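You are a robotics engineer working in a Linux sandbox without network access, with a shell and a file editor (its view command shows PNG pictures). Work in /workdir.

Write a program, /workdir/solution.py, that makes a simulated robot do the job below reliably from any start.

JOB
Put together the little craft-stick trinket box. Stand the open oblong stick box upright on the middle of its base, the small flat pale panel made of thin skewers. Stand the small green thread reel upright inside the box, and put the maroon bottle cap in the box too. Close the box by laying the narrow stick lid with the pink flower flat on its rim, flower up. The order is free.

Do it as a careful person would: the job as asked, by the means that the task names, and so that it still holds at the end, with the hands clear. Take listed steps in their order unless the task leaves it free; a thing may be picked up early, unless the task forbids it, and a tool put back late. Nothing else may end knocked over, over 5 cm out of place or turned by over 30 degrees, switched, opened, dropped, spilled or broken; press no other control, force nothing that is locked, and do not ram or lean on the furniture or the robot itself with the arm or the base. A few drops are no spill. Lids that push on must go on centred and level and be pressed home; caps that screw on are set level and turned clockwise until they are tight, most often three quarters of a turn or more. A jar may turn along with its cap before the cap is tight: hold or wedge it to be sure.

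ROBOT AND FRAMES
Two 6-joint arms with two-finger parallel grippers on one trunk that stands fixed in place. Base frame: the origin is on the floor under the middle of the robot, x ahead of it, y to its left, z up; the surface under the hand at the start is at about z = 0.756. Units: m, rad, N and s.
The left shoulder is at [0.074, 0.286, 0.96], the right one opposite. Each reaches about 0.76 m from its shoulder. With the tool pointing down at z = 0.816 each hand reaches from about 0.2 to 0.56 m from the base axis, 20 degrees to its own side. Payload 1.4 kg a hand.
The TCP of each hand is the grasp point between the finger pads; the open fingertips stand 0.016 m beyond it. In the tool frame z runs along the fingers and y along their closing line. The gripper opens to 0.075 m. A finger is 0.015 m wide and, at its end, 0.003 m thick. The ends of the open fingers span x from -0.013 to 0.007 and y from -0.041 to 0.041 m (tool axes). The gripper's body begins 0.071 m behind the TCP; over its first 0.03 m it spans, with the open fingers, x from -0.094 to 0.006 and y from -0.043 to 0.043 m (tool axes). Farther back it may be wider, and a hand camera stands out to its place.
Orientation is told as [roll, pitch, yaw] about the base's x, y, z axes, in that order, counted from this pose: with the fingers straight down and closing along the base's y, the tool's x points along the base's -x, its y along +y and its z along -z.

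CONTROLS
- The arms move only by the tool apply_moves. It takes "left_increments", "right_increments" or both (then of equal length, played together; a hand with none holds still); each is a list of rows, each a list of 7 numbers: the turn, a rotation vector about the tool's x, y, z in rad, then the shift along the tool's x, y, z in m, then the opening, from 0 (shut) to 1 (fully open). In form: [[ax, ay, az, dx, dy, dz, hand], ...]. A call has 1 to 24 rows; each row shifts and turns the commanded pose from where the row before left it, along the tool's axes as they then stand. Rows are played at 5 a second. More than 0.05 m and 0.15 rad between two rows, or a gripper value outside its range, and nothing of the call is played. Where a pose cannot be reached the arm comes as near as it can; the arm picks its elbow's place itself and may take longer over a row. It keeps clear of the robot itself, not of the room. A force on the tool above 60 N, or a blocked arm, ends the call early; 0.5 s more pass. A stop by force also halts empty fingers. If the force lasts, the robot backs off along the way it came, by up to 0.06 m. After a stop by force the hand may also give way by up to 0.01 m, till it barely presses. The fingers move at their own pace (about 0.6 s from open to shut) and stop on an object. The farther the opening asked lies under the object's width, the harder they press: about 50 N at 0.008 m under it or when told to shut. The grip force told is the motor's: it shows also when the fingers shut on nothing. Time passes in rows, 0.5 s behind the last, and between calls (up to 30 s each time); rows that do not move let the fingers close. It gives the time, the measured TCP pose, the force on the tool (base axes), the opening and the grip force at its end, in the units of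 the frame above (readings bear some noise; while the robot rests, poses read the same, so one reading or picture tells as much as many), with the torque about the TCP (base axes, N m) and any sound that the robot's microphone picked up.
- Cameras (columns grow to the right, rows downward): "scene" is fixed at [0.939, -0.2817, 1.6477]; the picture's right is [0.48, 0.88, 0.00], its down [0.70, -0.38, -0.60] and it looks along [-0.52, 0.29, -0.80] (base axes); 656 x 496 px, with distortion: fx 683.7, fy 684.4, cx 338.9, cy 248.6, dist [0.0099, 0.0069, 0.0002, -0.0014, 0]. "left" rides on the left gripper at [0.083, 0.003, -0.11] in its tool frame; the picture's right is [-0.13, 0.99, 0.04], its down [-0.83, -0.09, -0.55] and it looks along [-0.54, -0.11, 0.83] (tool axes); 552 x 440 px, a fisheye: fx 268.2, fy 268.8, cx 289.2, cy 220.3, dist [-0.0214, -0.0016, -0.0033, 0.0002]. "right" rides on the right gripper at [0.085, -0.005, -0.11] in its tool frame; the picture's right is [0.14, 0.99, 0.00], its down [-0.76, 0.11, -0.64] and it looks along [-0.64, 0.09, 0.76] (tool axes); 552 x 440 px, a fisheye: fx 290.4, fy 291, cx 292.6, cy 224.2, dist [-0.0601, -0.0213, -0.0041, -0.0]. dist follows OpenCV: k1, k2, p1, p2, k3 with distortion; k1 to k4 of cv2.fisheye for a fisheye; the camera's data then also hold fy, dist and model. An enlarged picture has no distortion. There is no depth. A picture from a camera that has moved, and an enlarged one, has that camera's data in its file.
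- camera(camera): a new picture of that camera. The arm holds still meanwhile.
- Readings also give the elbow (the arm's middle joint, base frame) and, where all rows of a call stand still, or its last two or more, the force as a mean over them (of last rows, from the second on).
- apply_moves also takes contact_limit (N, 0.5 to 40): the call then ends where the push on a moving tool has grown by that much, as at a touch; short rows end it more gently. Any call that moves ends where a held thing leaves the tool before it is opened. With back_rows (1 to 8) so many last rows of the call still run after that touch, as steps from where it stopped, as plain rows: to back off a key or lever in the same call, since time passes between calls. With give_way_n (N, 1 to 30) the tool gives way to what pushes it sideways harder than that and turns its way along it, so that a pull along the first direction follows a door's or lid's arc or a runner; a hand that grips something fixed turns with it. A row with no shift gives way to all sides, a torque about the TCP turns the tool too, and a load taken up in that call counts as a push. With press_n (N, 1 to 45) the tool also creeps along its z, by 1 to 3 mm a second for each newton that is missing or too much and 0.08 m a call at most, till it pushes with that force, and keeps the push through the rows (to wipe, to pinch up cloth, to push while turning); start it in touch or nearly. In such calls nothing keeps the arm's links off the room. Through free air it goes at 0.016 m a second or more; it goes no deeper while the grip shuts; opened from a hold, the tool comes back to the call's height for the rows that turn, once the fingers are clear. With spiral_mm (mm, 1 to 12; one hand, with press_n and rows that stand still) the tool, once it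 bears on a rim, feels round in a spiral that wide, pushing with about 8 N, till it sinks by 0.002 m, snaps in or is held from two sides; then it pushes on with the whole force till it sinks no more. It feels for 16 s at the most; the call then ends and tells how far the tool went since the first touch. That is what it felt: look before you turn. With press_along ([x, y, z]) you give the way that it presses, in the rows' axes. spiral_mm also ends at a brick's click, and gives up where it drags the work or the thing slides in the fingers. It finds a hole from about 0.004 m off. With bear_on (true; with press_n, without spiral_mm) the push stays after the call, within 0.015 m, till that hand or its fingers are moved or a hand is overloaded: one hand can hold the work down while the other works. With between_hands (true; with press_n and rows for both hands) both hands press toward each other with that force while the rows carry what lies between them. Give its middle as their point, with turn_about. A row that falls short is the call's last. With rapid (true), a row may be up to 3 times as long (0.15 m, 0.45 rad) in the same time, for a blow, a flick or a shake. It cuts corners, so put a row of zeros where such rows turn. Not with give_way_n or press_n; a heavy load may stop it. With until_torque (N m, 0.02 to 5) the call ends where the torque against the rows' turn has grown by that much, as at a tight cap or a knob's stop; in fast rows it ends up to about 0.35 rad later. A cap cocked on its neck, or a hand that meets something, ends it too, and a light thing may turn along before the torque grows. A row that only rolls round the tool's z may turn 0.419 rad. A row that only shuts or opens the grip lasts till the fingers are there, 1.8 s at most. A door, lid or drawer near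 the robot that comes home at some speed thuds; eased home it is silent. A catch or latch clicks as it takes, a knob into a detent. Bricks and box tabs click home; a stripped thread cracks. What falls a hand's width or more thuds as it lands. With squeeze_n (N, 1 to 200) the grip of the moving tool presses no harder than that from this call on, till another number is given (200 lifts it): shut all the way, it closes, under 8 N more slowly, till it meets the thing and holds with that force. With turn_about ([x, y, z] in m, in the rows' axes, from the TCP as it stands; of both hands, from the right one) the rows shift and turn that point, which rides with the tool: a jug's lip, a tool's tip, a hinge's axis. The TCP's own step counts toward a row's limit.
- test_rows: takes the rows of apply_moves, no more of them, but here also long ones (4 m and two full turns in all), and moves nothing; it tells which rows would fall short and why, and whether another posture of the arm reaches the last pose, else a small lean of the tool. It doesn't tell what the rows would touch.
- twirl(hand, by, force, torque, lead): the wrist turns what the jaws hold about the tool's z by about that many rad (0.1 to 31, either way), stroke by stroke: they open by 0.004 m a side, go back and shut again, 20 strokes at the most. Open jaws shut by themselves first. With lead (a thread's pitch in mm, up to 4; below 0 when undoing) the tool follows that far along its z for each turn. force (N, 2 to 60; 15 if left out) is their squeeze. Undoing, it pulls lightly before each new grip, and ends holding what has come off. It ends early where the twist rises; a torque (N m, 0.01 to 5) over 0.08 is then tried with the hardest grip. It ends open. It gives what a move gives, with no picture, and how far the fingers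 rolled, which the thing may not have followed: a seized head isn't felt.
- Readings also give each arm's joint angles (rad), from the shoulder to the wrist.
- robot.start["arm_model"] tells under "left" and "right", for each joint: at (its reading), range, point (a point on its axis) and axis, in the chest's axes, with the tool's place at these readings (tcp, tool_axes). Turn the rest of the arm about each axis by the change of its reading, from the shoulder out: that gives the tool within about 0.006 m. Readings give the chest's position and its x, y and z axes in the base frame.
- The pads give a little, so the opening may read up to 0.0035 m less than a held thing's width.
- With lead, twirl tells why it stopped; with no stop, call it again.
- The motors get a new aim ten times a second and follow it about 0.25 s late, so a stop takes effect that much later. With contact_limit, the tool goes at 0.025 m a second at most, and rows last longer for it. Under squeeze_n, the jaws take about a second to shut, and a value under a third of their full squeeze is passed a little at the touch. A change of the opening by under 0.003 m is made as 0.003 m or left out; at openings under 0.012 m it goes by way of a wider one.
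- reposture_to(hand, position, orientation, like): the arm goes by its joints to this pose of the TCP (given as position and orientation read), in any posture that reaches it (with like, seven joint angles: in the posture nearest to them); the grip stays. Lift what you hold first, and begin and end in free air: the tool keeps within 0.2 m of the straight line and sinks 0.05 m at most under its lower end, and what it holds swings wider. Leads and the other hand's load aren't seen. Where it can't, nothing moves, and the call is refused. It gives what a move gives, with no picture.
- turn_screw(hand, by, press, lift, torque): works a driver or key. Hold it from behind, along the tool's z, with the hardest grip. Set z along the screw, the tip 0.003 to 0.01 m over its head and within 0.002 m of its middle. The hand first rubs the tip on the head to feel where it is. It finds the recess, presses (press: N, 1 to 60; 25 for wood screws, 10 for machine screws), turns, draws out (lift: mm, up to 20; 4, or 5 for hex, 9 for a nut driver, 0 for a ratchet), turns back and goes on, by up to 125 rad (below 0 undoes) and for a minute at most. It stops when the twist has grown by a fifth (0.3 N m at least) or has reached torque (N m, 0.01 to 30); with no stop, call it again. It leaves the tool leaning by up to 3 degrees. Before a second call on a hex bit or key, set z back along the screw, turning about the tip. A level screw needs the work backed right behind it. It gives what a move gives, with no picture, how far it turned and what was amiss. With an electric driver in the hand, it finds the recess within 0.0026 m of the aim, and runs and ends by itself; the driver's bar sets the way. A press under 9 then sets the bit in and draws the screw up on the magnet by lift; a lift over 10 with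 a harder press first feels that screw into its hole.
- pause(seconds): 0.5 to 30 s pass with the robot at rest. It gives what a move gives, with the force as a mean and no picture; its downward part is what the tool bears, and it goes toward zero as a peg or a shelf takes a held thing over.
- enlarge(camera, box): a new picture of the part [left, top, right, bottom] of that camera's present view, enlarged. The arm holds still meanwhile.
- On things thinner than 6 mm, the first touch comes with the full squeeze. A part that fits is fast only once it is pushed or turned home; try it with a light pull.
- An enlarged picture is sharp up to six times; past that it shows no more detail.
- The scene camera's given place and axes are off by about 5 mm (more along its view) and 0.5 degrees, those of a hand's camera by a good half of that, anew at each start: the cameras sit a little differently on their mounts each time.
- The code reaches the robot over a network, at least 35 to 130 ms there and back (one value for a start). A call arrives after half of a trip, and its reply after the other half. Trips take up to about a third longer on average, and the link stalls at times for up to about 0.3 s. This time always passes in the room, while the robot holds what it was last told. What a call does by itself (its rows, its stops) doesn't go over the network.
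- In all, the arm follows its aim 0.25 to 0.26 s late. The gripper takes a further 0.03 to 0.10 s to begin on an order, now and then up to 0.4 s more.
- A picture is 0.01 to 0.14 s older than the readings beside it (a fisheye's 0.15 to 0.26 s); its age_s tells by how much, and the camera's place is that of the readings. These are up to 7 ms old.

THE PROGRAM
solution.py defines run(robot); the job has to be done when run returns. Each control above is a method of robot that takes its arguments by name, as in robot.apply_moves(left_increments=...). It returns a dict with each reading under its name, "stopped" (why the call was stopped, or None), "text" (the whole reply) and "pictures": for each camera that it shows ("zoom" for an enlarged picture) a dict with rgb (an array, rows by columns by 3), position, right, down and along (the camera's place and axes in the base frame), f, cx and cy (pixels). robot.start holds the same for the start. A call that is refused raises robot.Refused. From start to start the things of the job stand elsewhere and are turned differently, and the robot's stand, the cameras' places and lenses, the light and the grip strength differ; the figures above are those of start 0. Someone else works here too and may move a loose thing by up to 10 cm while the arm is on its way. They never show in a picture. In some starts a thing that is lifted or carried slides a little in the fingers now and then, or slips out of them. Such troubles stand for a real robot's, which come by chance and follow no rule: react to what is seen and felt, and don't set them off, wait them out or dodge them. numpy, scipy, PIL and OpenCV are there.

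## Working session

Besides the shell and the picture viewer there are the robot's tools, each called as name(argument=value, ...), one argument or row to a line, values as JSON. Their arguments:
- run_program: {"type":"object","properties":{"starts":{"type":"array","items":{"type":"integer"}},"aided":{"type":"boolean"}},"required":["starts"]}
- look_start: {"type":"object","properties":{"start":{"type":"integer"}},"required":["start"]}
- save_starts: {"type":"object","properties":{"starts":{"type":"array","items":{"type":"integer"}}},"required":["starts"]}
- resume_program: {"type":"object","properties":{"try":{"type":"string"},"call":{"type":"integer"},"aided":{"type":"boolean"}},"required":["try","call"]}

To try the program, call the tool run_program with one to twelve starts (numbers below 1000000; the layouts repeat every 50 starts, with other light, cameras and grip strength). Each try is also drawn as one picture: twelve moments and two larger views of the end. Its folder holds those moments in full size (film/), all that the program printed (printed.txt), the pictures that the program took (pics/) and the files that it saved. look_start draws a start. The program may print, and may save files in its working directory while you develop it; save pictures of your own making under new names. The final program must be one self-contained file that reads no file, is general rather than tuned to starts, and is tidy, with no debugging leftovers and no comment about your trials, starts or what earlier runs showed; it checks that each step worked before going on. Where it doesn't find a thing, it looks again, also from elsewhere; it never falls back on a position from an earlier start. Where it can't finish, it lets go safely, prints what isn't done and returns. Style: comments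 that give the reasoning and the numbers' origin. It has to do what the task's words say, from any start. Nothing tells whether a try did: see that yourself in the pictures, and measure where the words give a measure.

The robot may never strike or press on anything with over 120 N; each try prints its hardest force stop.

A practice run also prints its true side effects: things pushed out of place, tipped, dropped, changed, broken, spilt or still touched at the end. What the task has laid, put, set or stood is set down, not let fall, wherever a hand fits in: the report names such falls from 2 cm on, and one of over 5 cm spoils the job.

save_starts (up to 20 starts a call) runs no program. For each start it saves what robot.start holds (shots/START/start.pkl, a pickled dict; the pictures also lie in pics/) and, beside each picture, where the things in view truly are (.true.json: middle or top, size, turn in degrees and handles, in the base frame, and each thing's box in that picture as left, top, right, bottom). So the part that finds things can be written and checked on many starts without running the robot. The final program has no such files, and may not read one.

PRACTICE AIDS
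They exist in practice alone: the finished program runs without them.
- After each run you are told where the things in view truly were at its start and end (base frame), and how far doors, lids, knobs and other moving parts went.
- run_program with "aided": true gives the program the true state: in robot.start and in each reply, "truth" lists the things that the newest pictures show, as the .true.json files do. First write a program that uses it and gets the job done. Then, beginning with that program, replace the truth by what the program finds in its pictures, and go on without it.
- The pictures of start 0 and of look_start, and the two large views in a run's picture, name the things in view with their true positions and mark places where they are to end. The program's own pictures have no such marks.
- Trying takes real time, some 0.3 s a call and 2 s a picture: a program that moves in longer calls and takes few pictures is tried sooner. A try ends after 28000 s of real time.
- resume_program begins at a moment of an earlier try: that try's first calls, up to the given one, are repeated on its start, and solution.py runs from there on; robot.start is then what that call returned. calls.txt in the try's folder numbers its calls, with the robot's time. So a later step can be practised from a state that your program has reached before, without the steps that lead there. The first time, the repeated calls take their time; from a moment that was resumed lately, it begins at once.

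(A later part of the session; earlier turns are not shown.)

```bash
cd /workdir && cat src/e_plan.py
```

```text
# ---------------------------------------------------------------- ways to hold and to put each thing

TABLE_LEVEL = 0.76  # within 1 cm; the hands' cameras tell the rest
NEVER = 1000.0
TURNS = np.arange(0, 360, 15) * DEG
LEANS = np.arange(0, 51, 10) * DEG
# Firm enough for things of 3 to 30 g, and far from denting them (N).
SQUEEZE = {BOX: 25, LID: 18, REEL: 15, CAP: 12}
# How much the fingers open to let go; in the box there is little room for it.
RELEASE = {BOX: 9 * MM, LID: 12 * MM, REEL: 4 * MM, CAP: 7 * MM}


class Grip:
    """The hand's pose in the thing's frame, the gap to come with, the width held, and a cost."""

    def __init__(self, point, yaw, lean, gap, width, cost):
        self.hand = hand_pose(np.array(point) * MM, yaw, lean)
        self.tip, self.gap, self.width = point[2] * MM, gap * MM, width * MM
        # The camera must stay 30 mm over the table; it sees less well the lower it gets.
        too_low = apply(self.hand, hand_points(0)[-5:])[:, 2].min() < 30 * MM
        self.cost = cost + NEVER * too_low + 2 * ramp(lean, 0.3, 0.9) ** 2


def box_grips():
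    """By one wall, with the fingertips clear of what is inside, or across the whole box."""
    grips = []
    for a, b in sides(list((np.array(BOX_OUTSIDE) + BOX_INSIDE) / 2)):
        yaw, long = np.arctan2(*(b - a)[::-1]), np.linalg.norm(b - a) > 70
        for share in (0.3, 0.5, 0.7) if long else (0.5,):
            grips += [Grip((*(a + share * (b - a)), 33), yaw + back, lean, 24, 8.7, 0.5 + abs(share - 0.5))
                      for back in (0, np.pi) for lean in LEANS]
    return grips + [Grip((x, 0, 28), back, lean, 75, 65.2 + 0.115 * x, abs(x) / 50)
                    for x in (-25, 0) for back in (0, np.pi) for lean in LEANS]


def lid_grips():
    """By the flower, like a knob, or by the plate's long edges. The flower slopes across the
    lid, so it holds only while the fingers close within 40 degrees of the lid's length. At the
    edges the fingertips are on the table, as near to the heavy end as they can be without
    touching the flower, which begins at x = 12 and is 28 high."""
    grips = []
    for lean in LEANS:
        grips += [Grip((*FLOWER, 8), (side + off) * DEG, lean, 56, 36, 1.5 * (off / 40) ** 2)
                  for side in (90, 270) for off in (0, -20, 20, -40, 40)]
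        for yaw, spill in ((0, 7 + 28 * np.tan(max(42 * DEG - lean, 0))), (np.pi, 5 + 28 * np.tan(lean))):
            for x in sorted({min(10 - spill, -4), -30}):
                grips.append(Grip((x, 0, 0), yaw, lean, 58, 40.3 + 0.11 * x, 0.5 - x / 40 + 2 * lean))
    return grips


GRIPS = {
    BOX: box_grips(),
    LID: lid_grips(),
    # The box is too narrow for whole fingers, so these two are held by their top 6 or 7 mm:
    # the reel from both sides (with a narrow gap to take it from the box), the cap by its wall.
    REEL: [Grip((0, 0, 13), 0, lean, gap, 31.5, cost) for lean in LEANS for gap, cost in ((48, 0), (38, 2))],
    CAP: [Grip((0, side * 16.5, 5.5), 0, lean, 16, 3.3, 0) for lean in LEANS for side in (-1, 1)],
}


def crowding(hands, gap):
    """Cost of hand poses (in the box's frame) by the room left between the fingers and the walls."""
    points = carried(hands, finger_points(gap, range(0, 48, 2)))
    room = -(points @ BOX_WELL[:, :3].T + BOX_WELL[:, 3]).max(-1)
    room = np.where(points[..., 2] < BOX_TOP * MM, room, 1).min(-1)
    return ramp(room, 4 * MM, 0) ** 2 + 2 * ramp(room, 1.2 * MM, 0) + NEVER * (room < 0)


class Goal:
    """Where a thing is to go: a choice of poses, with costs, in the frame of what it is put on."""

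    def __init__(self, base, poses, costs=0.0, inside=False):
        self.base, self.poses, self.costs, self.inside = base, np.array(poses), np.zeros(len(poses)) + costs, inside

    def costs_with(self, hands, gap):
        """Cost of each pose with each of the hand poses (in the thing's frame)."""
        return self.costs[:, None] + (crowding(self.poses[:, None] @ hands, gap) if self.inside else np.zeros(len(hands)))


def in_box(x):
    """On the floor, or a few mm over it where the fingers could not open any lower."""
    choices = [(yaw, up) for yaw in range(0, 360, 10) for up in (0, 3, 6, 9)]
    return Goal(BOX, [flat(x * MM, 0, (BOX_FLOOR + up) * MM, yaw * DEG) for yaw, up in choices],
                [up / 6 + (up / 9) ** 2 for _, up in choices], inside=True)


def lengthwise(base, height, offs, costs, reversed_cost):
    return Goal(base, [flat(0, 0, height * MM, (end + off) * DEG) for end in (0, 180) for off in offs],
                np.r_[costs, np.add(costs, reversed_cost)])


# The box is 77 long inside: the cap (35) goes in the narrow end and the reel (32) in the wide one,
# where the fingers fit beside it. The box's feet only just fit on the panel and the lid only rests
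# on the short rim sticks, so both go lengthwise; a few degrees off are allowed where reach is short.
GOALS = {
    CAP: in_box(-19.5),
    REEL: in_box(19.5),
    BOX: lengthwise(PANEL, PANEL_TOP, (0, -4, 4, -7, 7), (0, 0.8, 0.8, 2.5, 2.5), 0),
    LID: lengthwise(BOX, BOX_SEAT, (0, -4, 4), (0, 1.5, 1.5), 0.5),
}
LEVEL = 4 * DEG  # what tilts more than this does not lie flat


def skew(thing, base):
    return abs(wrap(yaw_of(thing) - yaw_of(base), np.pi))


def stands_on(box, panel):
    """The box's feet are all on the panel while it is within 8 mm of the middle and 11 degrees of lengthwise."""
    return apart(box, panel) < 8 * MM and skew(box, panel) < 11 * DEG and tilt_of(box) < LEVEL


def closes(lid, box):
    """The lid overlaps each short rim stick by 11 mm, so within 7 mm of the middle it lies safely."""
    return apart(lid, box) < 7 * MM and skew(lid, box) < 10 * DEG and tilt_of(lid) < 1.5 * LEVEL


def over(thing, place, point):
    """Whether a point lies over the thing's footprint."""
    faces = thing.solids[0]
    return bool((faces[:, :3] @ np.r_[apply(inv(place), point)[:2], MM] + faces[:, 3] < 0).all())


# ---------------------------------------------------------------- the table

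class Ground:
    """How high things stand on the table, from one scene picture. What is not paper is taken as
    an obstacle: narrow ones are low, like the peg; wide ones reach as high as the picture allows."""

    CELL, CORNER, SHAPE = 4 * MM, np.array([0.25, -0.7]), (160, 350)

    def __init__(self, picture, places):
        self.places, self.cache = dict(places), {}
        grid = np.dstack([np.indices(self.SHAPE).transpose(1, 2, 0) * self.CELL + self.CORNER,
                          np.full(self.SHAPE, TABLE_LEVEL)])

        def covered(height):
            pixels = picture.project(apply(inv(picture.pose), grid + UP * height))
            return ~picture.shows(pixels, 0) | (sample(picture.maps["paper"], pixels) < 0.5)

        foot = covered(0)
        for thing, place in places.items():
            for faces in thing.solids:
                foot &= ~hidden(apply(inv(place), picture.pose[:3, 3]), apply(inv(place), grid), faces, 8 * MM)
        narrow, wide = (cv2.morphologyEx(foot.astype(np.uint8), cv2.MORPH_OPEN, disc) > 0
                        for disc in (np.ones((2, 2)), self.disc(14 * MM)))
        # What shows before a good stretch of paper has begun is the floor, not something on the table.
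        wide &= np.cumsum(~foot, axis=0) * self.CELL > 0.15
        self.clutter = np.where(narrow, 15 * MM, 0).astype(np.float32)
        for height in np.arange(20, 110, 10) * MM:
            self.clutter[wide] = height
            wide &= covered(height)

    def update(self, thing, place):
        self.places[thing], self.cache = place, {}

    def disc(self, radius):
        size = 2 * round(radius / self.CELL) + 1
        return cv2.getStructuringElement(cv2.MORPH_ELLIPSE, (size, size))

    def height_at(self, points, margin, without):
        """The highest obstacle within `margin` of each point."""
        if (margin, without) not in self.cache:
            heights = self.clutter.copy()
            for thing, place in self.places.items():
                for part in thing.body if thing not in without else ():
                    corners = apply(place, part)
                    cells = ((corners[:, :2] - self.CORNER) / self.CELL).round().astype(np.int32)
                    patch = cv2.fillConvexPoly(np.zeros_like(heights), cv2.convexHull(cells[:, ::-1].copy()), 1.0)
                    heights = np.maximum(heights, patch * np.float32(corners[:, 2].max() - TABLE_LEVEL))
            self.cache[margin, without] = cv2.dilate(heights, self.disc(margin))
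        cells = ((points[..., :2] - self.CORNER) / self.CELL).round().astype(int).clip(0, np.array(self.SHAPE) - 1)
        return self.cache[margin, without][cells[..., 0], cells[..., 1]]

    def overlap(self, hands, points, margin, without):
        """How far the hand (`points`, tool axes) would have to rise to pass over all obstacles."""
        spots = carried(hands, points)
        heights = self.height_at(spots, margin, without)
        return np.where(heights > 0, heights + TABLE_LEVEL - spots[..., 2], -1).max(-1)

    def free_spots(self, thing, known):
        """Places with room for the thing, with a cost for tight ones. Pale floor looks like
        paper, so they keep between and behind points that are `known` to be on the table."""
        edges = ConvexHull(np.vstack([known, known + (0.1, 0)])).equations
        points = np.mgrid[0.3:0.7:0.02, -0.4:0.4:0.02].reshape(2, -1).T
        points = points[(points @ edges[:, :2].T + edges[:, 2]).max(1) < -15 * MM]
        spots = np.array([flat(*point, TABLE_LEVEL, yaw) for point in points for yaw in TURNS]).reshape(-1, 4, 4)
        cover = carried(spots, thing.footprint)
        beyond = (cover[..., :2] @ edges[:, :2].T + edges[:, 2]).max((1, 2))
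        cost = 4 * ramp(beyond, 0, 25 * MM) ** 2 + NEVER * (beyond > 25 * MM)
        for margin, price in ((12, NEVER), (20, 3), (28, 1), (44, 0.3)):
            cost += price * (self.height_at(cover, margin * MM, (thing,)).max(1) > 0)
        return spots[cost < NEVER], cost[cost < NEVER]

    def stances(self, arm, hands, gap, without):
        """Cost of working at these hand poses, by the arm's stretch and the room round the hand."""
        cost = arm.strain(hands)
        able = cost < NEVER
        for margin, price in ((4, 10), (12, 2), (24, 0.5)):
            overlap = self.overlap(hands[able], hand_points(gap), margin * MM, without)
            cost[able] += price * ramp(overlap, -6 * MM, 6 * MM)
        return cost


# ---------------------------------------------------------------- choosing the next move

Move = namedtuple("Move", "cost thing arm grip place goal")


class Planner:
    """Chooses arm, grip and place by their costs. A thing that no one grip can take to its
    goal is first set down where another grip or the other hand can."""

    HANDLING = 2.5  # the cost of one more pick and put

    def __init__(self, arms, ground, places, known, failures):
        self.arms, self.ground, self.places, self.known, self.failures = arms, ground, places, known, failures

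    def holding(self, thing, places, without=()):
        """Costs as [place, arm, grip] of holding the thing at the places."""
        return np.stack([np.stack([self.ground.stances(arm, places @ grip.hand, grip.gap, (thing, *without))
                                   for grip in GRIPS[thing]], -1) for arm in self.arms], 1)

    def putting(self, thing, places, goal):
        """Costs as [place, arm, grip] of the thing's best pose on a base that stands at the places."""
        cost = np.full((len(places), len(self.arms), len(GRIPS[thing])), NEVER)
        for k, grip in enumerate(GRIPS[thing]):
            gap = grip.width + RELEASE[thing]
            own = goal.costs_with(grip.hand[None], gap)[:, 0]
            best = [p for p in np.argsort(own)[:20] if own[p] < NEVER]
            for a, arm in enumerate(self.arms if best else ()):
                hands = places[:, None] @ (goal.poses[best] @ grip.hand)
                cost[:, a, k] = (self.ground.stances(arm, hands, gap, (thing, goal.base)) + own[best]).min(1)
        return cost

    def taking(self, thing):
        """The ways the thing may count as turned where it is, and the costs of taking it there."""
        place, box = self.places[thing], self.places[BOX]
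        places = np.array([place] if thing.spin else [place @ flat(0, 0, 0, yaw) for yaw in TURNS])
        on_box = thing is not BOX and over(BOX, box, place[:3, 3])
        cost = self.holding(thing, places, (BOX,) * on_box) + self.HANDLING
        for k, grip in enumerate(GRIPS[thing]):
            cost[:, :, k] += grip.cost + (crowding(inv(box) @ places @ grip.hand, grip.gap)[:, None] if on_box else 0)
            cost[:, :, k] += [1.5 * self.failures.count((arm, grip)) for arm in self.arms]
        return places, cost

    def finishing(self, thing):
        return self.putting(thing, self.places[GOALS[thing].base][None], GOALS[thing])[0]

    def stopovers(self, thing, start):
        """Free spots with their [spot, arm, grip] costs of getting there and of leaving again."""
        spots, tight = self.ground.free_spots(thing, self.known)
        stance = leave = self.holding(thing, spots)
        if not thing.spin:
            same = (np.abs(spots[:, None, :2, 3] - spots[:, :2, 3]) < MM).all(-1)
            leave = np.array([stance[row].min(0) for row in same]).reshape(stance.shape)
        return spots, start + stance + tight[:, None, None], leave + [grip.cost for grip in GRIPS[thing]] + self.HANDLING

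    def choose(self, thing, places, source, options):
        total, costs, goal = min(options, key=lambda option: option[0])
        a, k = np.unravel_index(costs.argmin(), costs.shape)
        return Move(total, thing, self.arms[a], GRIPS[thing][k], places[source[:, a, k].argmin()], goal)

    def move(self, thing, aside=False):
        """The best move toward the thing's goal or, with `aside`, out of the way."""
        places, source = self.taking(thing)
        start, end = source.min(0), self.finishing(thing)
        options = [((start + end).min() + NEVER * aside, start + end, GOALS[thing])]
        if options[0][0] > 2 * self.HANDLING + start.min():
            spots, there, leave = self.stopovers(thing, start)
            totals = there.min((1, 2), initial=NEVER) + (leave + end).min((1, 2), initial=NEVER)
            options += [(totals[s], there[s], Goal(None, spots[s:s + 1])) for s in np.argsort(totals)[:1]]
        return self.choose(thing, places, source, options)

    def move_to_fill(self, things):
        """The next move toward having these things in the box. Fingers fit in it only at a few
        angles, so the box is first taken to wherever filling it and going on is easiest."""
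        starts = {thing: self.taking(thing)[1].min(0) for thing in things}

        def via(start, end):
            direct = (start + end).min((-1, -2))
            return np.minimum(direct, start.min((-1, -2)) + 2 * self.HANDLING + end.min((-1, -2)))

        def filling(boxes):
            return sum(via(starts[thing], self.putting(thing, boxes, GOALS[thing])) for thing in things)

        places, source = self.taking(BOX)
        end, panel = self.finishing(BOX), self.places[PANEL]
        stay = filling(places)[0] + (0 if stands_on(places[0], panel) else via(source[0], end))
        options = [(NEVER, source[0], None)]
        if stay > (len(things) + 1) * self.HANDLING and all(start.min() < NEVER for start in starts.values()):
            spots, there, leave = self.stopovers(BOX, source[0])
            few = np.argsort(there.min((1, 2), initial=NEVER) + via(leave, end))[:600]
            totals = there[few].min((1, 2), initial=NEVER) + via(leave[few], end) + filling(spots[few])
            options += [(total, there[s], Goal(None, spots[s:s + 1])) for total, s in zip(totals, few)]
            if not any(apart(self.places[thing], panel) < PANEL.radius for thing in things):
                for seat, extra in zip(GOALS[BOX].poses, GOALS[BOX].costs):
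                    there = source[0] + self.putting(BOX, panel[None], Goal(PANEL, [seat], extra))[0]
                    options.append((there.min() + filling((panel @ seat)[None])[0], there, Goal(PANEL, [seat])))
        best = self.choose(BOX, places, source, options)
        note("fill plan: stay", round(stay, 1), "move", round(best.cost, 1))
        return best if best.cost < min(stay - 1, NEVER) else self.move(things[0])
```

```bash
cd /workdir && cat src/f_job.py | head -300
```

```text
# ---------------------------------------------------------------- recognising a thing

# Shares of an outline that lie on edges: the right pose gives 0.65 or more, a wrong one under 0.45.
# A plain circle fits more easily: 0.75 or more where it is right, up to 0.55 on other things.
LEAST_FIT, SURE_FIT = {BOX: 0.5, PANEL: 0.5, LID: 0.5, REEL: 0.62, CAP: 0.58}, 0.8
HALF_TURN = flat(0, 0, 0, np.pi)

# A pose to try, the covariance of its error, and by how much its fit must be better to count.
Trial = namedtuple("Trial", "place doubt handicap")


def doubt_of(thing, sideways, upward, tilt, yaw):
    doubt = spread(sideways, sideways, upward, 0, 0, yaw if thing.spin else 1e-4)
    doubt[3:5, 3:5] = tilt
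    return doubt


def lying(thing, guesses, upward, tilt, may_slant=True):
    """Trials for a thing near these guesses: it lies level (as well as the covariance `tilt`
    knows that) or, far less likely, aslant on something."""
    guesses = [guess @ end for guess in guesses for end in [pose()] + [HALF_TURN] * (thing is BOX)]
    level = doubt_of(thing, 12 * MM, upward, tilt, 6 * DEG)
    aslant = doubt_of(thing, 12 * MM, max(upward, 5 * MM), spread(8 * DEG, 8 * DEG), 6 * DEG)
    return ([Trial(levelled(guess), level, 0) for guess in guesses]
            + [Trial(guess, aslant, 0.15) for guess in guesses if may_slant])


def recognise(camera, view, thing, trials, blockers, on_paper):
    """The trial that fits an enlarged picture best, with the pose and covariance found, or None."""
    best, found, pictures, outline = LEAST_FIT[thing], None, [], thing.outline if on_paper else thing.marks
    for guess, doubt, handicap in trials:
        picture = next((picture for spot, picture in pictures if np.linalg.norm(spot - guess[:3, 3]) < 10 * MM), None)
        if picture is None:
            picture = camera.close_up(apply(view @ guess, thing.corners), 18 * MM)
            pictures.append((guess[:3, 3], picture))
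        place, after, share = fit(picture, outline, view, guess, doubt, blockers)
        note("  fit", thing.name, handicap, round(share, 2), step_to(guess, place) / np.repeat([MM, DEG], 3), picture=picture, items=[(outline, view @ place)], blockers=blockers, trial=(thing.name, view, guess, doubt, place))
        if share - handicap > best and abs(place[2, 3] - guess[2, 3]) < 3.5 * np.sqrt(doubt[2, 2]) + MM:
            best, found = share - handicap, Trial(place, after, handicap)
        if best > SURE_FIT - handicap:
            break
    return found


def is_low(place):
    """Whether a thing is on the table rather than on the box."""
    return place[2, 3] < TABLE_LEVEL + 28 * MM


def settled(thing, place):
    """Whether a thing (at this pose in the box's frame) is in the box as it should be. The cap
    has to leave the reel its room."""
    if thing is REEL:
        return tilt_of(place) < 2 * LEVEL and place[2, 3] < (BOX_FLOOR + 6) * MM
    return place[0, 3] < -14 * MM and place[2, 3] < (BOX_FLOOR + 12) * MM


# ---------------------------------------------------------------- the job

class Job:
    """Works in rounds: look at the table, choose one move, make it. So each move is checked by
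    the next look, and whatever went wrong in it is simply what the next round starts from.
    `places` are as the scene camera sees them; each arm has its own small `bias` from that."""

    def __init__(self, robot):
        self.arms = [Arm(robot, "left"), Arm(robot, "right")]
        self.scene = Camera(robot, "scene")
        self.places, self.surveyed, self.last_seen, self.contents, self.failures = {}, {}, {}, {}, []
        self.put_in, self.ground, self.known = set(), None, np.zeros((0, 2))

    # -- the view from the scene camera

    def park(self, arm):
        """Beside its shoulder the arm is out of the other's way and of the scene camera's view."""
        yaw = np.sign(arm.shoulder[1]) * 65 * DEG
        goal = hand_pose(arm.shoulder + turn(UP * yaw) @ [0.29, 0, 0], yaw, 0)
        if np.linalg.norm(arm.read[:3, 3] - goal[:3, 3]) < 0.03:
            return
        low = TABLE_LEVEL + 95 * MM - apply(arm.tool, TIP)[2]
        if low > 0:
            arm.rise(*np.linspace(0, low, int(low / (12 * MM)) + 2)[1:])
        path = arm.route(arm.tool, goal, 35 * MM)
        floor = np.minimum(arm.tool[2, 3] + np.arange(len(path)) * 30 * MM, goal[2, 3])
        arm.glide([arm.within_reach(raised(T, max(0, z - T[2, 3]))) for T, z in zip(path, floor)])

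    def make_way_for(self, arm):
        for other in self.arms:
            if other is not arm:
                self.park(other)

    def trials_from_afar(self, picture, thing, plane, extent, blockers):
        """Most things are just where the fixed camera last saw them; else they are searched for."""
        view = inv(picture.pose)
        if thing in self.surveyed and is_low(self.surveyed[thing]) == is_low(plane):
            yield Trial(self.surveyed[thing], doubt_of(thing, MM / 2, MM / 2, spread(1e-4, 1e-4), DEG / 2), -0.1)
        guesses = [plane @ spot for _, spot in search(picture, thing, view @ plane, extent, blockers, is_low(plane))]
        if thing in self.last_seen and thing.spin and is_low(self.last_seen[thing]) == is_low(plane):
            guesses.insert(0, self.last_seen[thing])
        guesses = [guess for guess in guesses if thing.outline.in_view(view @ guess, blockers).mean() > 0.2]
        yield from lying(thing, guesses, 10 * MM, spread(DEG / 2, DEG / 2), thing in (BOX, LID))

    def survey(self):
        """Finds all things that the scene camera can see; what lies on top is found first, and
        what it hides is tried a second time."""
        for arm in self.arms:
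            self.park(arm)
        picture, found = self.scene.whole(), {}
        view, eye = inv(picture.pose), picture.pose[:3, 3]
        # The part of the table that the arms reach; a lid that has been lifted may also be on the box.
        searches = [(thing, flat(0.49, 0, TABLE_LEVEL), (0.25, 0.52)) for thing in (LID, BOX, PANEL, REEL, CAP, LID, BOX)]
        if LID in self.last_seen and not is_low(self.last_seen[LID]):
            searches.insert(0, (LID, raised(levelled(self.last_seen[BOX]), BOX_SEAT * MM), (0.11, 0.11)))
        for thing, plane, extent in searches:
            if thing in found:
                continue
            # From afar a thing's distance is unsure, so what may hide it is drawn 2 % nearer.
            blockers = [(view @ pose(0.02 * (eye - place[:3, 3])) @ place, faces)
                        for other, place in found.items() if other is not PANEL for faces in other.solids]
            trials = self.trials_from_afar(picture, thing, plane, extent, blockers)
            best = recognise(self.scene, view, thing, trials, blockers, is_low(plane))
            if best:
                found[thing] = best.place if best.handicap else levelled(best.place)
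        self.surveyed, self.places = found, self.stacked(found, eye)
        self.ground = Ground(picture, self.places)
        if not len(self.known):
            self.known = np.vstack([self.known] + [apply(place, thing.corners)[:, :2] for thing, place in self.places.items()])
        self.last_seen.update(self.places)
        note("survey", places=self.places)

    @staticmethod
    def stacked(found, eye):
        """Puts each thing where its ray from the camera meets the level of what it lies on."""
        def on(level, thing):
            sunk = (thing.corners @ found[thing][2, :3]).min()
            ray = found[thing][:3, 3] - eye
            return pose(eye + ray * (level - sunk - eye[2]) / ray[2], found[thing][:3, :3])

        places = {}
        for thing in [thing for thing in (PANEL, BOX, LID, REEL, CAP) if thing in found]:
            options = [on(TABLE_LEVEL, thing)]
            for base, top in ((PANEL, PANEL_TOP), (BOX, BOX_SEAT)):
                if base in places:
                    place = on(places[base][2, 3] + top * MM + (thing.corners @ found[thing][2, :3]).min(), thing)
                    options += [place] if over(base, places[base], place[:3, 3]) else []
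            places[thing] = options[-1]
        return places

    # -- the view from a hand

    def sight(self, arm, thing, guess, reach=0.0, walls=()):
        """Where a thing near the guess is for this arm, or None. With `reach` it is searched for
        that far round. `walls` are the solids about a thing in the box, whose floor tells its height."""
        view, tilt, on_paper = arm.view @ inv(arm.tool), arm.tilt_doubt(), is_low(pose(-arm.bias) @ guess) and not walls
        blockers = arm.blockers() + [(view @ place, faces) for place, faces in walls]
        # Between two looks from near by, only the gears' play of 3 or 4 mm changes where it seems to be.
        trials = [Trial(guess, doubt_of(thing, 3 * MM, 1.5 * MM, tilt, 2 * DEG), 0)]
        if reach:
            picture, plane = arm.camera.whole(), levelled(guess)
            spots = search(picture, thing, view @ plane, (reach, reach), blockers, on_paper)
            spots.sort(key=lambda spot: 0.2 * apart(spot[1], pose()) / reach - spot[0])
            note("  search", thing.name, [(round(float(s), 2), (g[:2, 3] / MM).round().tolist()) for s, g in spots], picture=picture)
            upward = (1 if walls else 4 if arm.bias_known else 10) * MM
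            trials = lying(thing, [plane @ spot for _, spot in spots] + [guess], upward, tilt)
        best = recognise(arm.camera, view, thing, trials, blockers, on_paper)
        if not best:
            return None
        place = best.place
        if not best.handicap and (reach or tilt_of(guess) < DEG):
            in_hand = inv(arm.tool) @ place
            if thing in (BOX, LID, REEL) and not walls and arm.share_in_view(thing, place, arm.tool) > 0.5:
                arm.learn_tilt(turn_of(place[:3, :3] @ turn(-UP * yaw_of(place)))[:2], best.doubt[3:5, 3:5])
            place = levelled(arm.tool @ in_hand)
        # Of the poses that look alike, the one nearest to the guess keeps the chosen grip valid.
        turned = wrap(yaw_of(guess) - yaw_of(place))
        note("look", thing.name, round(arm.share_in_view(thing, place, arm.tool), 2), truth=(arm, thing, place))
        return place @ flat(0, 0, 0, thing.spin * round(turned / thing.spin) if thing.spin else turned)

    def find(self, arm, thing):
        """A first look at a thing. It searches 12 cm round, since things get moved. Returns the
        pose (or None) and whether the thing is farther off than the errors of arm and camera explain."""
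        guess = pose(arm.bias) @ self.places[thing]
        seen = self.sight(arm, thing, guess, 0.12)
        if seen is None:
            return None, True
        shift = seen[:3, 3] - guess[:3, 3]
        moved = (apart(seen, guess) > (24 if arm.bias_known else 34) * MM
                 or abs(wrap(yaw_of(seen) - yaw_of(guess))) > 12 * DEG)
        arm.bias = arm.bias + (np.r_[shift[:2].clip(-4 * MM, 4 * MM), shift[2]] if moved else shift)
        arm.bias_known |= not moved
        # Most of the bias is the scene camera's, so it is the best guess for the other arm too.
        for other in self.arms:
            other.bias = other.bias if other.bias_known else arm.bias
        note("  bias", arm.side, arm.bias / MM, "shift", shift / MM, moved)
        return seen, moved

    def follow(self, arm, thing, seen):
        """A fresh look at a thing that the hand is near; where too little of it shows, the last one holds."""
        fresh = self.sight(arm, thing, seen)
        if fresh is None and arm.share_in_view(thing, seen, arm.tool) > 0.5:
            fresh = self.sight(arm, thing, seen, 20 * MM)
            if fresh is None:
                raise Trouble(f"the {thing.name} is no longer there")
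        return seen if fresh is None else fresh

    def check_hold(self, arm, needed=True, walls=(), first=False):
        """Makes sure that the thing is still in the fingers, and finds how it sits there. Mostly
        that is as the first look showed, and is then kept, since edges behind it would draw it
        off bit by bit. But it may have slid along the pads or swung about the line between them."""
        thing = arm.load
        self.last_seen[thing] = pose(-arm.bias) @ levelled(arm.tool @ arm.held)
        if not arm.holds():
            raise Trouble(f"the {thing.name} slipped out")
        slides = [pose((x * MM, 0, z * MM)) for x, z in ((0, 8), (-8, 4), (8, 4), (0, 16))]
        swings = [pose(TIP / 2, turn((0, angle * DEG, 0))) @ pose(-TIP / 2) for angle in (-12, 12, -25, 25)]
        loose = spread(4 * MM, 1.5 * MM, 4 * MM, 2 * DEG, 5 * DEG, 2 * DEG)
        trials = [Trial(arm.held, spread(*(1.5 if first else 0.3) * np.repeat([MM, DEG], 3)), 0)]
        trials += [Trial(change @ arm.held, loose, 0.1) for change in [pose()] + (slides + swings) * needed]
        blockers = arm.blockers(with_load=False) + [(arm.view @ inv(arm.tool) @ place, faces) for place, faces in walls]
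        on_paper = apart(self.last_seen[thing], self.last_seen[BOX]) > 2 * BOX.radius or is_low(self.last_seen[thing])
        best = recognise(arm.camera, arm.view, thing, trials, blockers, on_paper)
        if not best and needed:
            raise Trouble(f"the {thing.name} has shifted in the fingers")
        if best and (first or best.handicap):
            arm.held = best.place
        note("hold", thing.name, round(arm.gap / MM, 1), best and best.handicap, truth=(arm, thing, arm.tool @ arm.held))

    def look_down_on(self, place, turned_from=()):
        """Brings a hand's camera as steeply over the place as reach allows, if it can with a
        heading other than those given, and returns its arm."""
        hands = np.array([hand_pose(place[:3, 3] + turn(UP * yaw) @ (beyond, 0, up), yaw, lean) for yaw in TURNS
                          for lean in LEANS for beyond in (0.03, 0.06, 0.09) for up in (0.085, 0.12)])
        stale = [sum(3 * (abs(wrap(heading(hand) - yaw)) < 50 * DEG) for yaw in turned_from) for hand in hands]
        options = []
        for arm in self.arms:
            rays = (hands @ inv(arm.view))[:, :3, 3] - place[:3, 3]
            cost = self.ground.stances(arm, hands, FULL_GAP, ()) + stale
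            cost += 6 * np.hypot(*rays.T[:2]) / rays[:, 2] + 10 * rays[:, 2]
            options.append((cost.min(), arm, hands[cost.argmin()]))
        cost, arm, hand = min(options, key=lambda option: option[0])
        if cost >= NEVER:
            return None
        self.make_way_for(arm)
        arm.opening = 1.0
        self.travel(arm, pose(arm.bias) @ hand, ())
        arm.calibrate()
        return arm

    def walls(self, box):
        """The solids of a box at this pose and of what is in it."""
        things = [(box @ place, faces) for thing, place in self.contents.items() for faces in thing.solids]
        return things + [(box, faces) for faces in BOX_WALLS]

    def inspect(self):
        """Looks into the box, from up to three sides, for what was put there or is not on the table."""
        self.contents, headings = {}, []
        wanted = [thing for thing in (REEL, CAP) if thing in self.put_in or thing not in self.places]
        while len(self.contents) < len(wanted) and len(headings) < 3:
            arm = self.look_down_on(self.places[BOX], headings)
            if not arm:
                return
            headings.append(heading(arm.tool))
            box, moved = self.find(arm, BOX)
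            if moved:
                raise Trouble("the box is not where it was")
            for thing in [thing for thing in wanted if thing not in self.contents]:
                seen = self.sight(arm, thing, box @ pose(UP * BOX_FLOOR * MM), 0.03, self.walls(box))
                if seen is not None and over(BOX, box, seen[:3, 3]):
                    self.contents[thing] = inv(box) @ seen
                    self.places[thing] = self.places[BOX] @ self.contents[thing]
                    note("inside", thing.name, self.contents[thing][:3, 3] / MM, round(tilt_of(self.contents[thing]) / DEG), inbox=thing)
        self.put_in = set(self.contents)

    def require(self, *things):
        """What the scene camera does not show is searched for with the hands' cameras: first
        where it last was, then over the part of the table that the arms reach."""
        for thing in things:
            if thing in self.places:
                continue
            points = [self.last_seen[thing][:2, 3]] if thing in self.last_seen else []
            for x, y in points + [(x, y) for y in (0, 0.2, -0.2, 0.38, -0.38) for x in (0.53, 0.38)]:
                arm = self.look_down_on(flat(x, y, TABLE_LEVEL))
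                seen = arm and self.sight(arm, thing, pose(arm.bias) @ flat(x, y, TABLE_LEVEL), 0.14)
                if seen is not None:
                    self.places[thing] = self.last_seen[thing] = pose(-arm.bias) @ seen
                    self.ground.update(thing, self.places[thing])
                    break
            else:
                raise Stuck(f"the {thing.name} is not to be found")

    # -- moving about

    def headroom(self, arm, hands, without):
        """How far hand and load have to rise from these poses to pass 12 mm over all that is near."""
        points = hand_points(max(arm.gap, arm.opening * FULL_GAP))
        if arm.load:
            points = np.vstack([points, apply(arm.held, arm.load.footprint)])
        return (self.ground.overlap(pose(-arm.bias) @ np.array(hands), points, 16 * MM, without) + 12 * MM).clip(0)

    def travel(self, arm, goal, without, land=True):
        """Takes the hand to the goal, passing over what stands in between; a load stays as low as it can."""
```

```bash
cd /workdir && sed -n 301,560p src/f_job.py; cat dev/dbg.py dev/wrap.py dev/build.sh dev/sub.py dev/ov.sh dev/seg.sh
```

```text
        path = arm.route(arm.tool, goal, 10 * MM)
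        steps = np.arange(len(path))
        lift = (self.headroom(arm, path, without) - 6 * MM * np.abs(steps[:, None] - steps)).max(1)
        path = [arm.within_reach(raised(T, up)) for T, up in zip(path, lift)]
        arm.glide(path[:-1:2 if arm.load else 3] + path[-1:] + [arm.within_reach(goal)] * land)

    def lower(self, arm, aim, end, tight, tolerance):
        """Lowers the hand in short steps until it is `end` over the pose that `aim` gives anew
        for each height, or until it stalls. Below the height `tight` it goes on only while it
        is lined up within the tolerance. Returns the height that is left."""
        height, asked, stalls, entered = tight + 1, 0.0, 0, False
        for count in range(50):
            goal, before = aim(height), height
            miss = step_to(arm.tool @ arm.centre(), goal @ arm.centre())
            height = -miss[2]
            off = max(np.linalg.norm(miss[:2]) / tolerance, np.linalg.norm(miss[3:]) / (3 * DEG)) / (1 + count / 25)
            if asked > 1.5 * MM:
                stalls = stalls + 1 if before - height < 0.3 * asked else 0
            note("  miss", miss / np.repeat([MM, DEG], 3), "press", round(arm.pressure() / MM, 1), "stalls", stalls, "lead", arm.lead() * 1e3, "margins", np.array(arm.margins(arm.read)) / (MM, DEG))
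            if height < end + MM and off < 1.5 or stalls >= 3 and arm.pressure() > 3 * MM or stalls >= 5:
                return height
            if height > tight + 8 * MM:
                to = max(tight + 5 * MM, height - 20 * MM)
            elif off < 1:
                to, entered = max(end - MM, height - (6 if height > 8 * MM and not stalls else 3.5) * MM), True
            else:
                # Going up turns the shoulder back, which spoils the aim: it is done seldom and then amply.
                to = max(end, height - 0.5 * MM) if entered or height > tight - 2 * MM else tight + 12 * MM
            asked = height - to
            arm.correct(raised(goal, to))
        raise Trouble("the hand does not get lined up")

    def pick(self, move):
        arm, thing, grip = move.arm, move.thing, move.grip
        self.places[thing], arm.opening = move.place, 1.0
        self.travel(arm, raised(pose(arm.bias) @ move.place @ grip.hand, 70 * MM - grip.tip), ())
        arm.calibrate()
        # What is in the box is mostly hidden, so the box is followed in its stead.
        inside = thing in self.contents
        guide, offset = (BOX, inv(self.places[BOX]) @ move.place) if inside else (thing, pose())
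        seen, moved = self.find(arm, guide)
        if moved:
            raise Trouble(f"the {guide.name} is not where it was")
        if not arm.reaches(raised(seen @ offset @ grip.hand, 10 * MM)):
            raise Trouble(f"the {thing.name} is farther off than it seemed")
        arm.set_gap(grip.gap, squeeze_n=SQUEEZE[thing])

        def aim(height):
            nonlocal seen
            seen = self.follow(arm, guide, seen)
            return seen @ offset @ grip.hand

        # A grip at the table's level goes down until the fingertips touch.
        tight = 5 * MM + guide.height - offset[2, 3] - grip.tip
        if self.lower(arm, aim, 0 if grip.tip else -5 * MM, tight, 2.2 * MM) > 3.5 * MM:
            raise Trouble(f"the fingers do not get down beside the {thing.name}")
        held = inv(arm.tool) @ seen @ offset
        arm.set_gap(0)
        note("  gap", arm.gap / MM, "expected", grip.width / MM)
        if abs(arm.gap - grip.width) > min(5 * MM, 0.6 * grip.width):
            arm.set_gap(grip.gap)
            raise Trouble(f"the fingers did not get the {thing.name}")
        # Closing has drawn the thing to the middle between the fingers.
        held[1, 3] = inv(grip.hand)[1, 3]
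        arm.load, arm.held, arm.hold_gap = thing, held, arm.gap
        self.contents.pop(thing, None)
        self.put_in.discard(thing)
        arm.rise(*np.array((3, 9, 18, 27, 36, 45) if inside else (3, 9, 18)) * MM)
        self.check_hold(arm, first=True)

    def best_seat(self, arm, goal, base):
        """The goal's pose that is best for the way in which the thing is held."""
        hand, gap = inv(arm.held), arm.gap + RELEASE[arm.load]
        cost = self.ground.stances(arm, base @ goal.poses @ hand, gap, (arm.load, goal.base))
        cost += goal.costs_with(hand[None], gap)[:, 0]
        note("  seat cost", round(cost.min(), 1), goal.poses[cost.argmin()][:3, 3] / MM, round(yaw_of(goal.poses[cost.argmin()]) / DEG))
        if cost.min() >= NEVER:
            raise Trouble(f"the {arm.load.name} cannot be put there with this grip")
        return goal.poses[cost.argmin()]

    def approach(self, arm, goal):
        """Finds the base with the hand's camera, from a place near it where the load hides little of it."""
        thing, base = arm.load, goal.base
        guess = pose(arm.bias) @ self.places[base]
        hand = guess @ self.best_seat(arm, goal, self.places[base]) @ inv(arm.held)
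        low = raised(hand, guess[2, 3] + 20 * MM - (hand @ arm.held)[2, 3])
        hands = np.array([low] + [pose(point) @ low for r in (0.03, 0.06, 0.09, 0.12) for point in ring((0, 0), r, 0, 12)])
        hands[:, 2, 3] += self.headroom(arm, hands, (thing,)) + 4 * MM
        cost = self.ground.stances(arm, pose(-arm.bias) @ hands, arm.gap, (thing,))
        cost += [8 * ramp(arm.share_in_view(base, guess, T), 0.75, 0) + 10 * apart(T, hand) + 5 * apart(T, arm.tool)
                 for T in hands]
        for _ in range(2):
            lookout = hands[cost.argmin()]
            cost += [3 * (apart(T, lookout) < 45 * MM) for T in hands]
            self.travel(arm, lookout, (thing,), land=False)
            self.check_hold(arm)
            seen, _ = self.find(arm, base)
            if seen is not None and tilt_of(seen) < LEVEL:
                self.last_seen[base] = pose(-arm.bias) @ seen
                self.ground.update(base, self.last_seen[base])
                return seen
        raise Trouble(f"the {base.name} is not where it was")

    def put(self, arm, goal):
        thing, base = arm.load, goal.base
        seen = self.approach(arm, goal) if base else pose(arm.bias)
        seat = self.best_seat(arm, goal, pose(-arm.bias) @ seen)
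        clear = 13 * MM + (base.height - seat[2, 3] if base else 5 * MM)

        def entry(height):
            # Into the box it goes 5 mm nearer to the middle, and over to its end once under the rim.
            return pose((-np.sign(seat[0, 3]) * 5 * MM * ramp(height, 16 * MM, 28 * MM) * goal.inside, 0, 0)) @ seat

        def aim(height):
            nonlocal seen
            if base:
                seen = self.follow(arm, base, seen)
            self.check_hold(arm, False, self.walls(seen) * goal.inside)
            return seen @ entry(height) @ inv(arm.held)

        self.travel(arm, raised(seen @ entry(clear) @ inv(arm.held), clear), (thing,))
        self.check_hold(arm)
        # The bare table's height is felt. Fingertips beside the lid's plate stay over the rim.
        end = -25 * MM if not base else 2.5 * MM if apply(arm.tool, TIP)[2] - (arm.tool @ arm.held)[2, 3] < 4 * MM and thing is LID else 0
        left = self.lower(arm, aim, end, clear - 8 * MM, (1.5 if base is BOX else 2.5) * MM)
        note("  at seat", step_to(arm.tool, seen @ seat @ inv(arm.held)) / np.repeat([MM, DEG], 3), truth=(arm, thing, arm.tool @ arm.held))
        if base and left > 7 * MM:
            arm.rise(clear / 3, 2 * clear / 3, clear)
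            raise Trouble(f"something is in the way of the {thing.name}")
        if goal.inside:
            self.put_in.add(thing)
        self.let_go(arm)

    def let_go(self, arm):
        """Fingers that cannot open are between the box's walls and would take the box along, so
        they try a little higher; for the same reason they narrow again once over the reel."""
        thing, wide = arm.load, min(arm.gap + RELEASE[arm.load], FULL_GAP)
        for _ in range(4):
            arm.set_gap(wide)
            note("  opened", arm.gap / MM, "of", wide / MM)
            if arm.gap > wide - 0.5 * MM:
                break
            arm.set_gap(0)
            arm.correct(raised(arm.tool, 3 * MM))
        else:
            arm.set_gap(wide)
        arm.load, start = None, arm.tool
        for up in (4, 9, 15):
            arm.correct(raised(start, up * MM))
        if thing is REEL:
            arm.set_gap(20 * MM)
            if arm.gap > 25 * MM:
                arm.set_gap(wide)
        for up in (24, 34):
            arm.correct(raised(start, up * MM))

    def set_aside(self, arm):
        """Gets rid of a load that cannot go to its goal: at a free spot near by, else right here."""
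        thing = arm.load
        spots, tight = self.ground.free_spots(thing, self.known)
        here = (pose(-arm.bias) @ arm.tool @ arm.held)[:2, 3]
        try:
            if not len(spots):
                raise Trouble("there is no free spot")
            self.put(arm, Goal(None, spots, tight + 10 * np.linalg.norm(spots[:, :2, 3] - here, axis=1)))
        except Trouble:
            if arm.holds():
                down = raised(arm.tool, TABLE_LEVEL + arm.bias[2] - (arm.tool @ arm.held)[2, 3])
                self.lower(arm, lambda height: down, -25 * MM, 10 * MM, 5 * MM)
                self.let_go(arm)

    # -- what to do next

    def covered(self):
        return LID in self.places and BOX in self.places and over(BOX, self.places[BOX], self.places[LID][:3, 3])

    def unsettled(self):
        """What has still to be put in the box, in order; a reel that lies badly in it is in the cap's way."""
        good = {thing for thing, place in self.contents.items() if settled(thing, place)}
        if REEL in good and CAP in self.contents and apply(self.contents[CAP], CAP.corners)[:, 2].max() < (BOX_SEAT - 3) * MM:
            return []
        return [REEL] if REEL in self.contents and REEL not in good else [thing for thing in (CAP, REEL) if thing not in good]

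    def next_move(self):
        """The next move, or None when all is done."""
        self.require(BOX, PANEL)
        planner = Planner(self.arms, self.ground, self.places, self.known, self.failures)
        seated = stands_on(self.places[BOX], self.places[PANEL])
        if self.covered():
            if not seated or self.unsettled():
                return planner.move(LID, aside=True)
            return None if closes(self.places[LID], self.places[BOX]) else planner.move(LID)
        if tilt_of(self.places[BOX]) > LEVEL:
            return planner.move(BOX)
        self.inspect()
        things = self.unsettled()
        self.require(*things)
        if things == [REEL] and REEL in self.contents:
            return planner.move(REEL, aside=True)
        if things:
            return planner.move_to_fill(things)
        if not seated:
            return planner.move(BOX)
        self.require(LID)
        return planner.move(LID)

    def round(self):
        """Returns whether the job is done."""
        self.survey()
        move = self.next_move()
        if move is None:
            return True
        note("MOVE", move.thing.name, "to", move.goal.base.name if move.goal.base else move.goal.poses[0][:2, 3] * 100, move.arm.side, "lean", round((np.pi - tilt_of(move.grip.hand)) / DEG), "gap", move.grip.gap, "cost", round(move.cost, 1), move.grip.hand[:3, 3] / MM)
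        if move.cost >= NEVER:
            raise Stuck(f"no hand can take the {move.thing.name} where it belongs")
        self.make_way_for(move.arm)
        try:
            self.pick(move)
            self.put(move.arm, move.goal)
        except Trouble:
            self.failures.append((move.arm, move.grip))
            if move.arm.load:
                move.arm.set_gap(0)
                if move.arm.holds():
                    self.set_aside(move.arm)
            raise
        return False

    def report(self):
        """Prints what is not done."""
        places = self.places
        if BOX not in places or PANEL not in places or not stands_on(places[BOX], places[PANEL]):
            print("Not done: the box does not stand on the middle of its base.")
        for thing in self.unsettled():
            print(f"Not done: the {thing.name} is not in its place in the box.")
        if not self.covered() or not closes(places[LID], places[BOX]):
            print("Not done: the lid does not lie flat on the box.")


def run(robot):
    job = Job(robot)
    # A job takes four to seven moves; the other rounds are for mishaps.
    for _ in range(20):
        try:
            if job.round():
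                print("The trinket box is put together.")
                return
        except Trouble as trouble:
            print(f"Looking again, since {trouble}.")
        except (Stuck, robot.Refused) as reason:
            print(f"Giving up, since {reason}.")
            break
    job.survey()
    job.report()
np.set_printoptions(linewidth=200,suppress=True,precision=1)
TN={'stick box':('box',flat(.0016,-.0022,0,3*DEG)),'skewer panel':('panel',flat(-.0006,0,0,86.5*DEG)),'flower lid':('lid',flat(-.001,-.003,0,-6*DEG)),'green thread reel':('reel',np.eye(4)),'maroon bottle cap':('cap',np.eye(4)),'clamping peg':('peg',np.eye(4))}
def truths(L):
    return {TN[t['name']][0]:flat(*t['centre'][:2],t['foot_top_z'][0],t['yaw']*DEG)@TN[t['name']][1] for t in L if 'centre' in t and t['name'] in TN}
def overlay(pic,items,blockers=(),im=None):
    im=pic.data['rgb'].copy() if im is None else im
    for outline,M in items:
        e=Edges(pic,outline,M,1.2*MM,blockers);r=e.misfit(M)
        for p,o,w,rr in zip(pic.project(apply(M,e.points)),e.visible,e.weight,r):
            if o: cv2.circle(im,tuple(int(v) for v in p*8),12,(0,0,255) if w>0.5 and abs(rr)<max(0.6*MM,e.pixel) else (255,0,0),-1,cv2.LINE_AA,3)
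    return im
def sheet(ims,path,cols=4,size=(480,480)):
    ims=[cv2.resize(i,size,interpolation=cv2.INTER_AREA) for i in ims];ims+=[ims[0]*0]*(-len(ims)%cols)
    cv2.imwrite(path,np.vstack([np.hstack(ims[i:i+cols]) for i in range(0,len(ims),cols)])[...,::-1])
def note(*a,**k):
    if not os.environ.get('QUIET'): print(*a)
import pickle,os,json,time
LOG=dict(n=0,truth={},calls=0,ims=[],robot=None,clock=0,lines=[])
def note(*a,picture=None,items=(),blockers=(),truth=None,places=None,inbox=None,trial=None):
    if places is not None:
        for t,p in places.items(): note('survey',t.name,truth=(None,t,p))
        return
    if inbox is not None and inbox.name in LOG['truth']: a=a+('true',(inv(LOG['truth']['box'])@LOG['truth'][inbox.name])[:3,3]*1e3)
    s=' '.join(str(x) for x in a)
    if picture is not None:
        LOG['n']+=1;s+=f' #{LOG["n"]}'
        if trial: LOG.setdefault('fits',{})[LOG['n']]=dict(data={k:v for k,v in picture.data.items() if k!='rgb'},trial=trial,blockers=blockers,args=a,truth=dict(LOG['truth']))
        cv2.imwrite(f'v{LOG["n"]:03d}.jpg',overlay(picture,items,blockers)[...,::-1],[cv2.IMWRITE_JPEG_QUALITY,80])
    if truth is not None and truth[1].name in LOG['truth']:
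        arm,th,P=truth;t=LOG['truth'][th.name];s+=f' | true {t[:3,3]*1e3} yaw {yaw_of(t)/DEG:.0f} tilt {LOG.get("tilt",{}).get(th.name)} err {(P[:3,3]-t[:3,3])*1e3} esttilt {tilt_of(P)/DEG:.1f}'
    LOG['lines'].append(f'[{LOG["calls"]} {LOG["clock"]:.0f}s] '+s)
class Spy:
    def __init__(s,robot): s.r=robot;s.start=robot.start;s.Refused=robot.Refused;s.see(robot.start)
    def see(s,r):
        if r.get('truth'):
            LOG['truth'].update(truths(r['truth']));LOG.setdefault('tilt',{}).update({TN[t['name']][0]:t.get('tilt') for t in r['truth'] if t['name'] in TN and 'centre' in t})
        LOG['clock']=r.get('clock',LOG['clock'])
    def __getattr__(s,name):
        def call(**k):
            r=getattr(s.r,name)(**k);LOG['calls']+=1;s.see(r)
            for p in r.get('pictures',{}).values(): p['call']=LOG['calls'];p['cam']=k.get('camera')
            if name=='apply_moves' and ('short' in r['text'] or r['stopped'] or 'sound' in r['text'].lower()): note('TEXT',r['text'].split('\n')[0][:300],[l for l in r['text'].split('\n') if 'sound' in l.lower()])
            return r
        return call
_run=run
_print=print
def print(*a):
    note('PRINT',*a)
    if not str(a[0]).startswith('Looking'): _print(*a)
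def run(robot):
    try: _run(Spy(robot))
    except SystemExit: note('EXIT')
    except Exception:
        import traceback;print('CRASH',' / '.join(traceback.format_exc().split('\n')[-5:]))
    finally: open('log.txt','w').write('\n'.join(LOG['lines'])+'\n');pickle.dump(LOG.get('fits'),open('fits.pkl','wb'))
#!/bin/bash
cd /workdir
cat src/[a-y]_*.py > solution.py
if [ "$1" = final ]; then sed -i '/^ *note(/d' solution.py; else cat dev/dbg.py $1 dev/wrap.py >> solution.py; fi
python -m py_compile solution.py
def sub(p,*pairs):
    p='/workdir/src/'+p+'.py';s=open(p).read()
    for a,b in pairs:
        assert s.count(a)==1,(p,a,s.count(a))
        s=s.replace(a,b)
    open(p,'w').write(s)
def between(p,a,b,new):
    p='/workdir/src/'+p+'.py';s=open(p).read();assert s.count(a)==1,a;i=s.index(a);j=s.index(b,i) if b else len(s)
    open(p,'w').write(s[:i]+new+s[j:])
#!/bin/bash
# overview of runs' logs
for d in /workdir/runs/$1*; do echo "== $(basename $d)"
grep -E "MOVE|PRINT|inside|at seat|TEXT|bias.*True" $d/log.txt | sed -E 's/esttilt/et/; s/\| true//; s/ +/ /g; s/\[ /[/g; s/([0-9]\.[0-9])[0-9]{5,}/\1/g; s/^\[([0-9]+) [0-9]+s\]/\1/; s/PRINT (Looking again, since)?/!!/; s/ gap [0-9.]+ cost/ c/; s/at seat \[([^ ]+ [^ ]+ [^ ]+) [^]]*\]/seat \1/' | cut -c1-${2:-130}
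done
#!/bin/bash
# part of a log: run from to [exclude regex]
awk -F'[[ ]' -v a=$2 -v b=$3 '$2>=a && $2<=b' /workdir/runs/$1/log.txt | grep -vE "${4:-NOTHING}" | sed -E 's/ +/ /g; s/\[ /[/g; s/esttilt/et/; s/\| true//; s/([0-9]\.[0-9][0-9])[0-9]{5,}/\1/g; s/^\[([0-9]+) [0-9]+s\]/\1/' | cut -c1-${5:-150}
```

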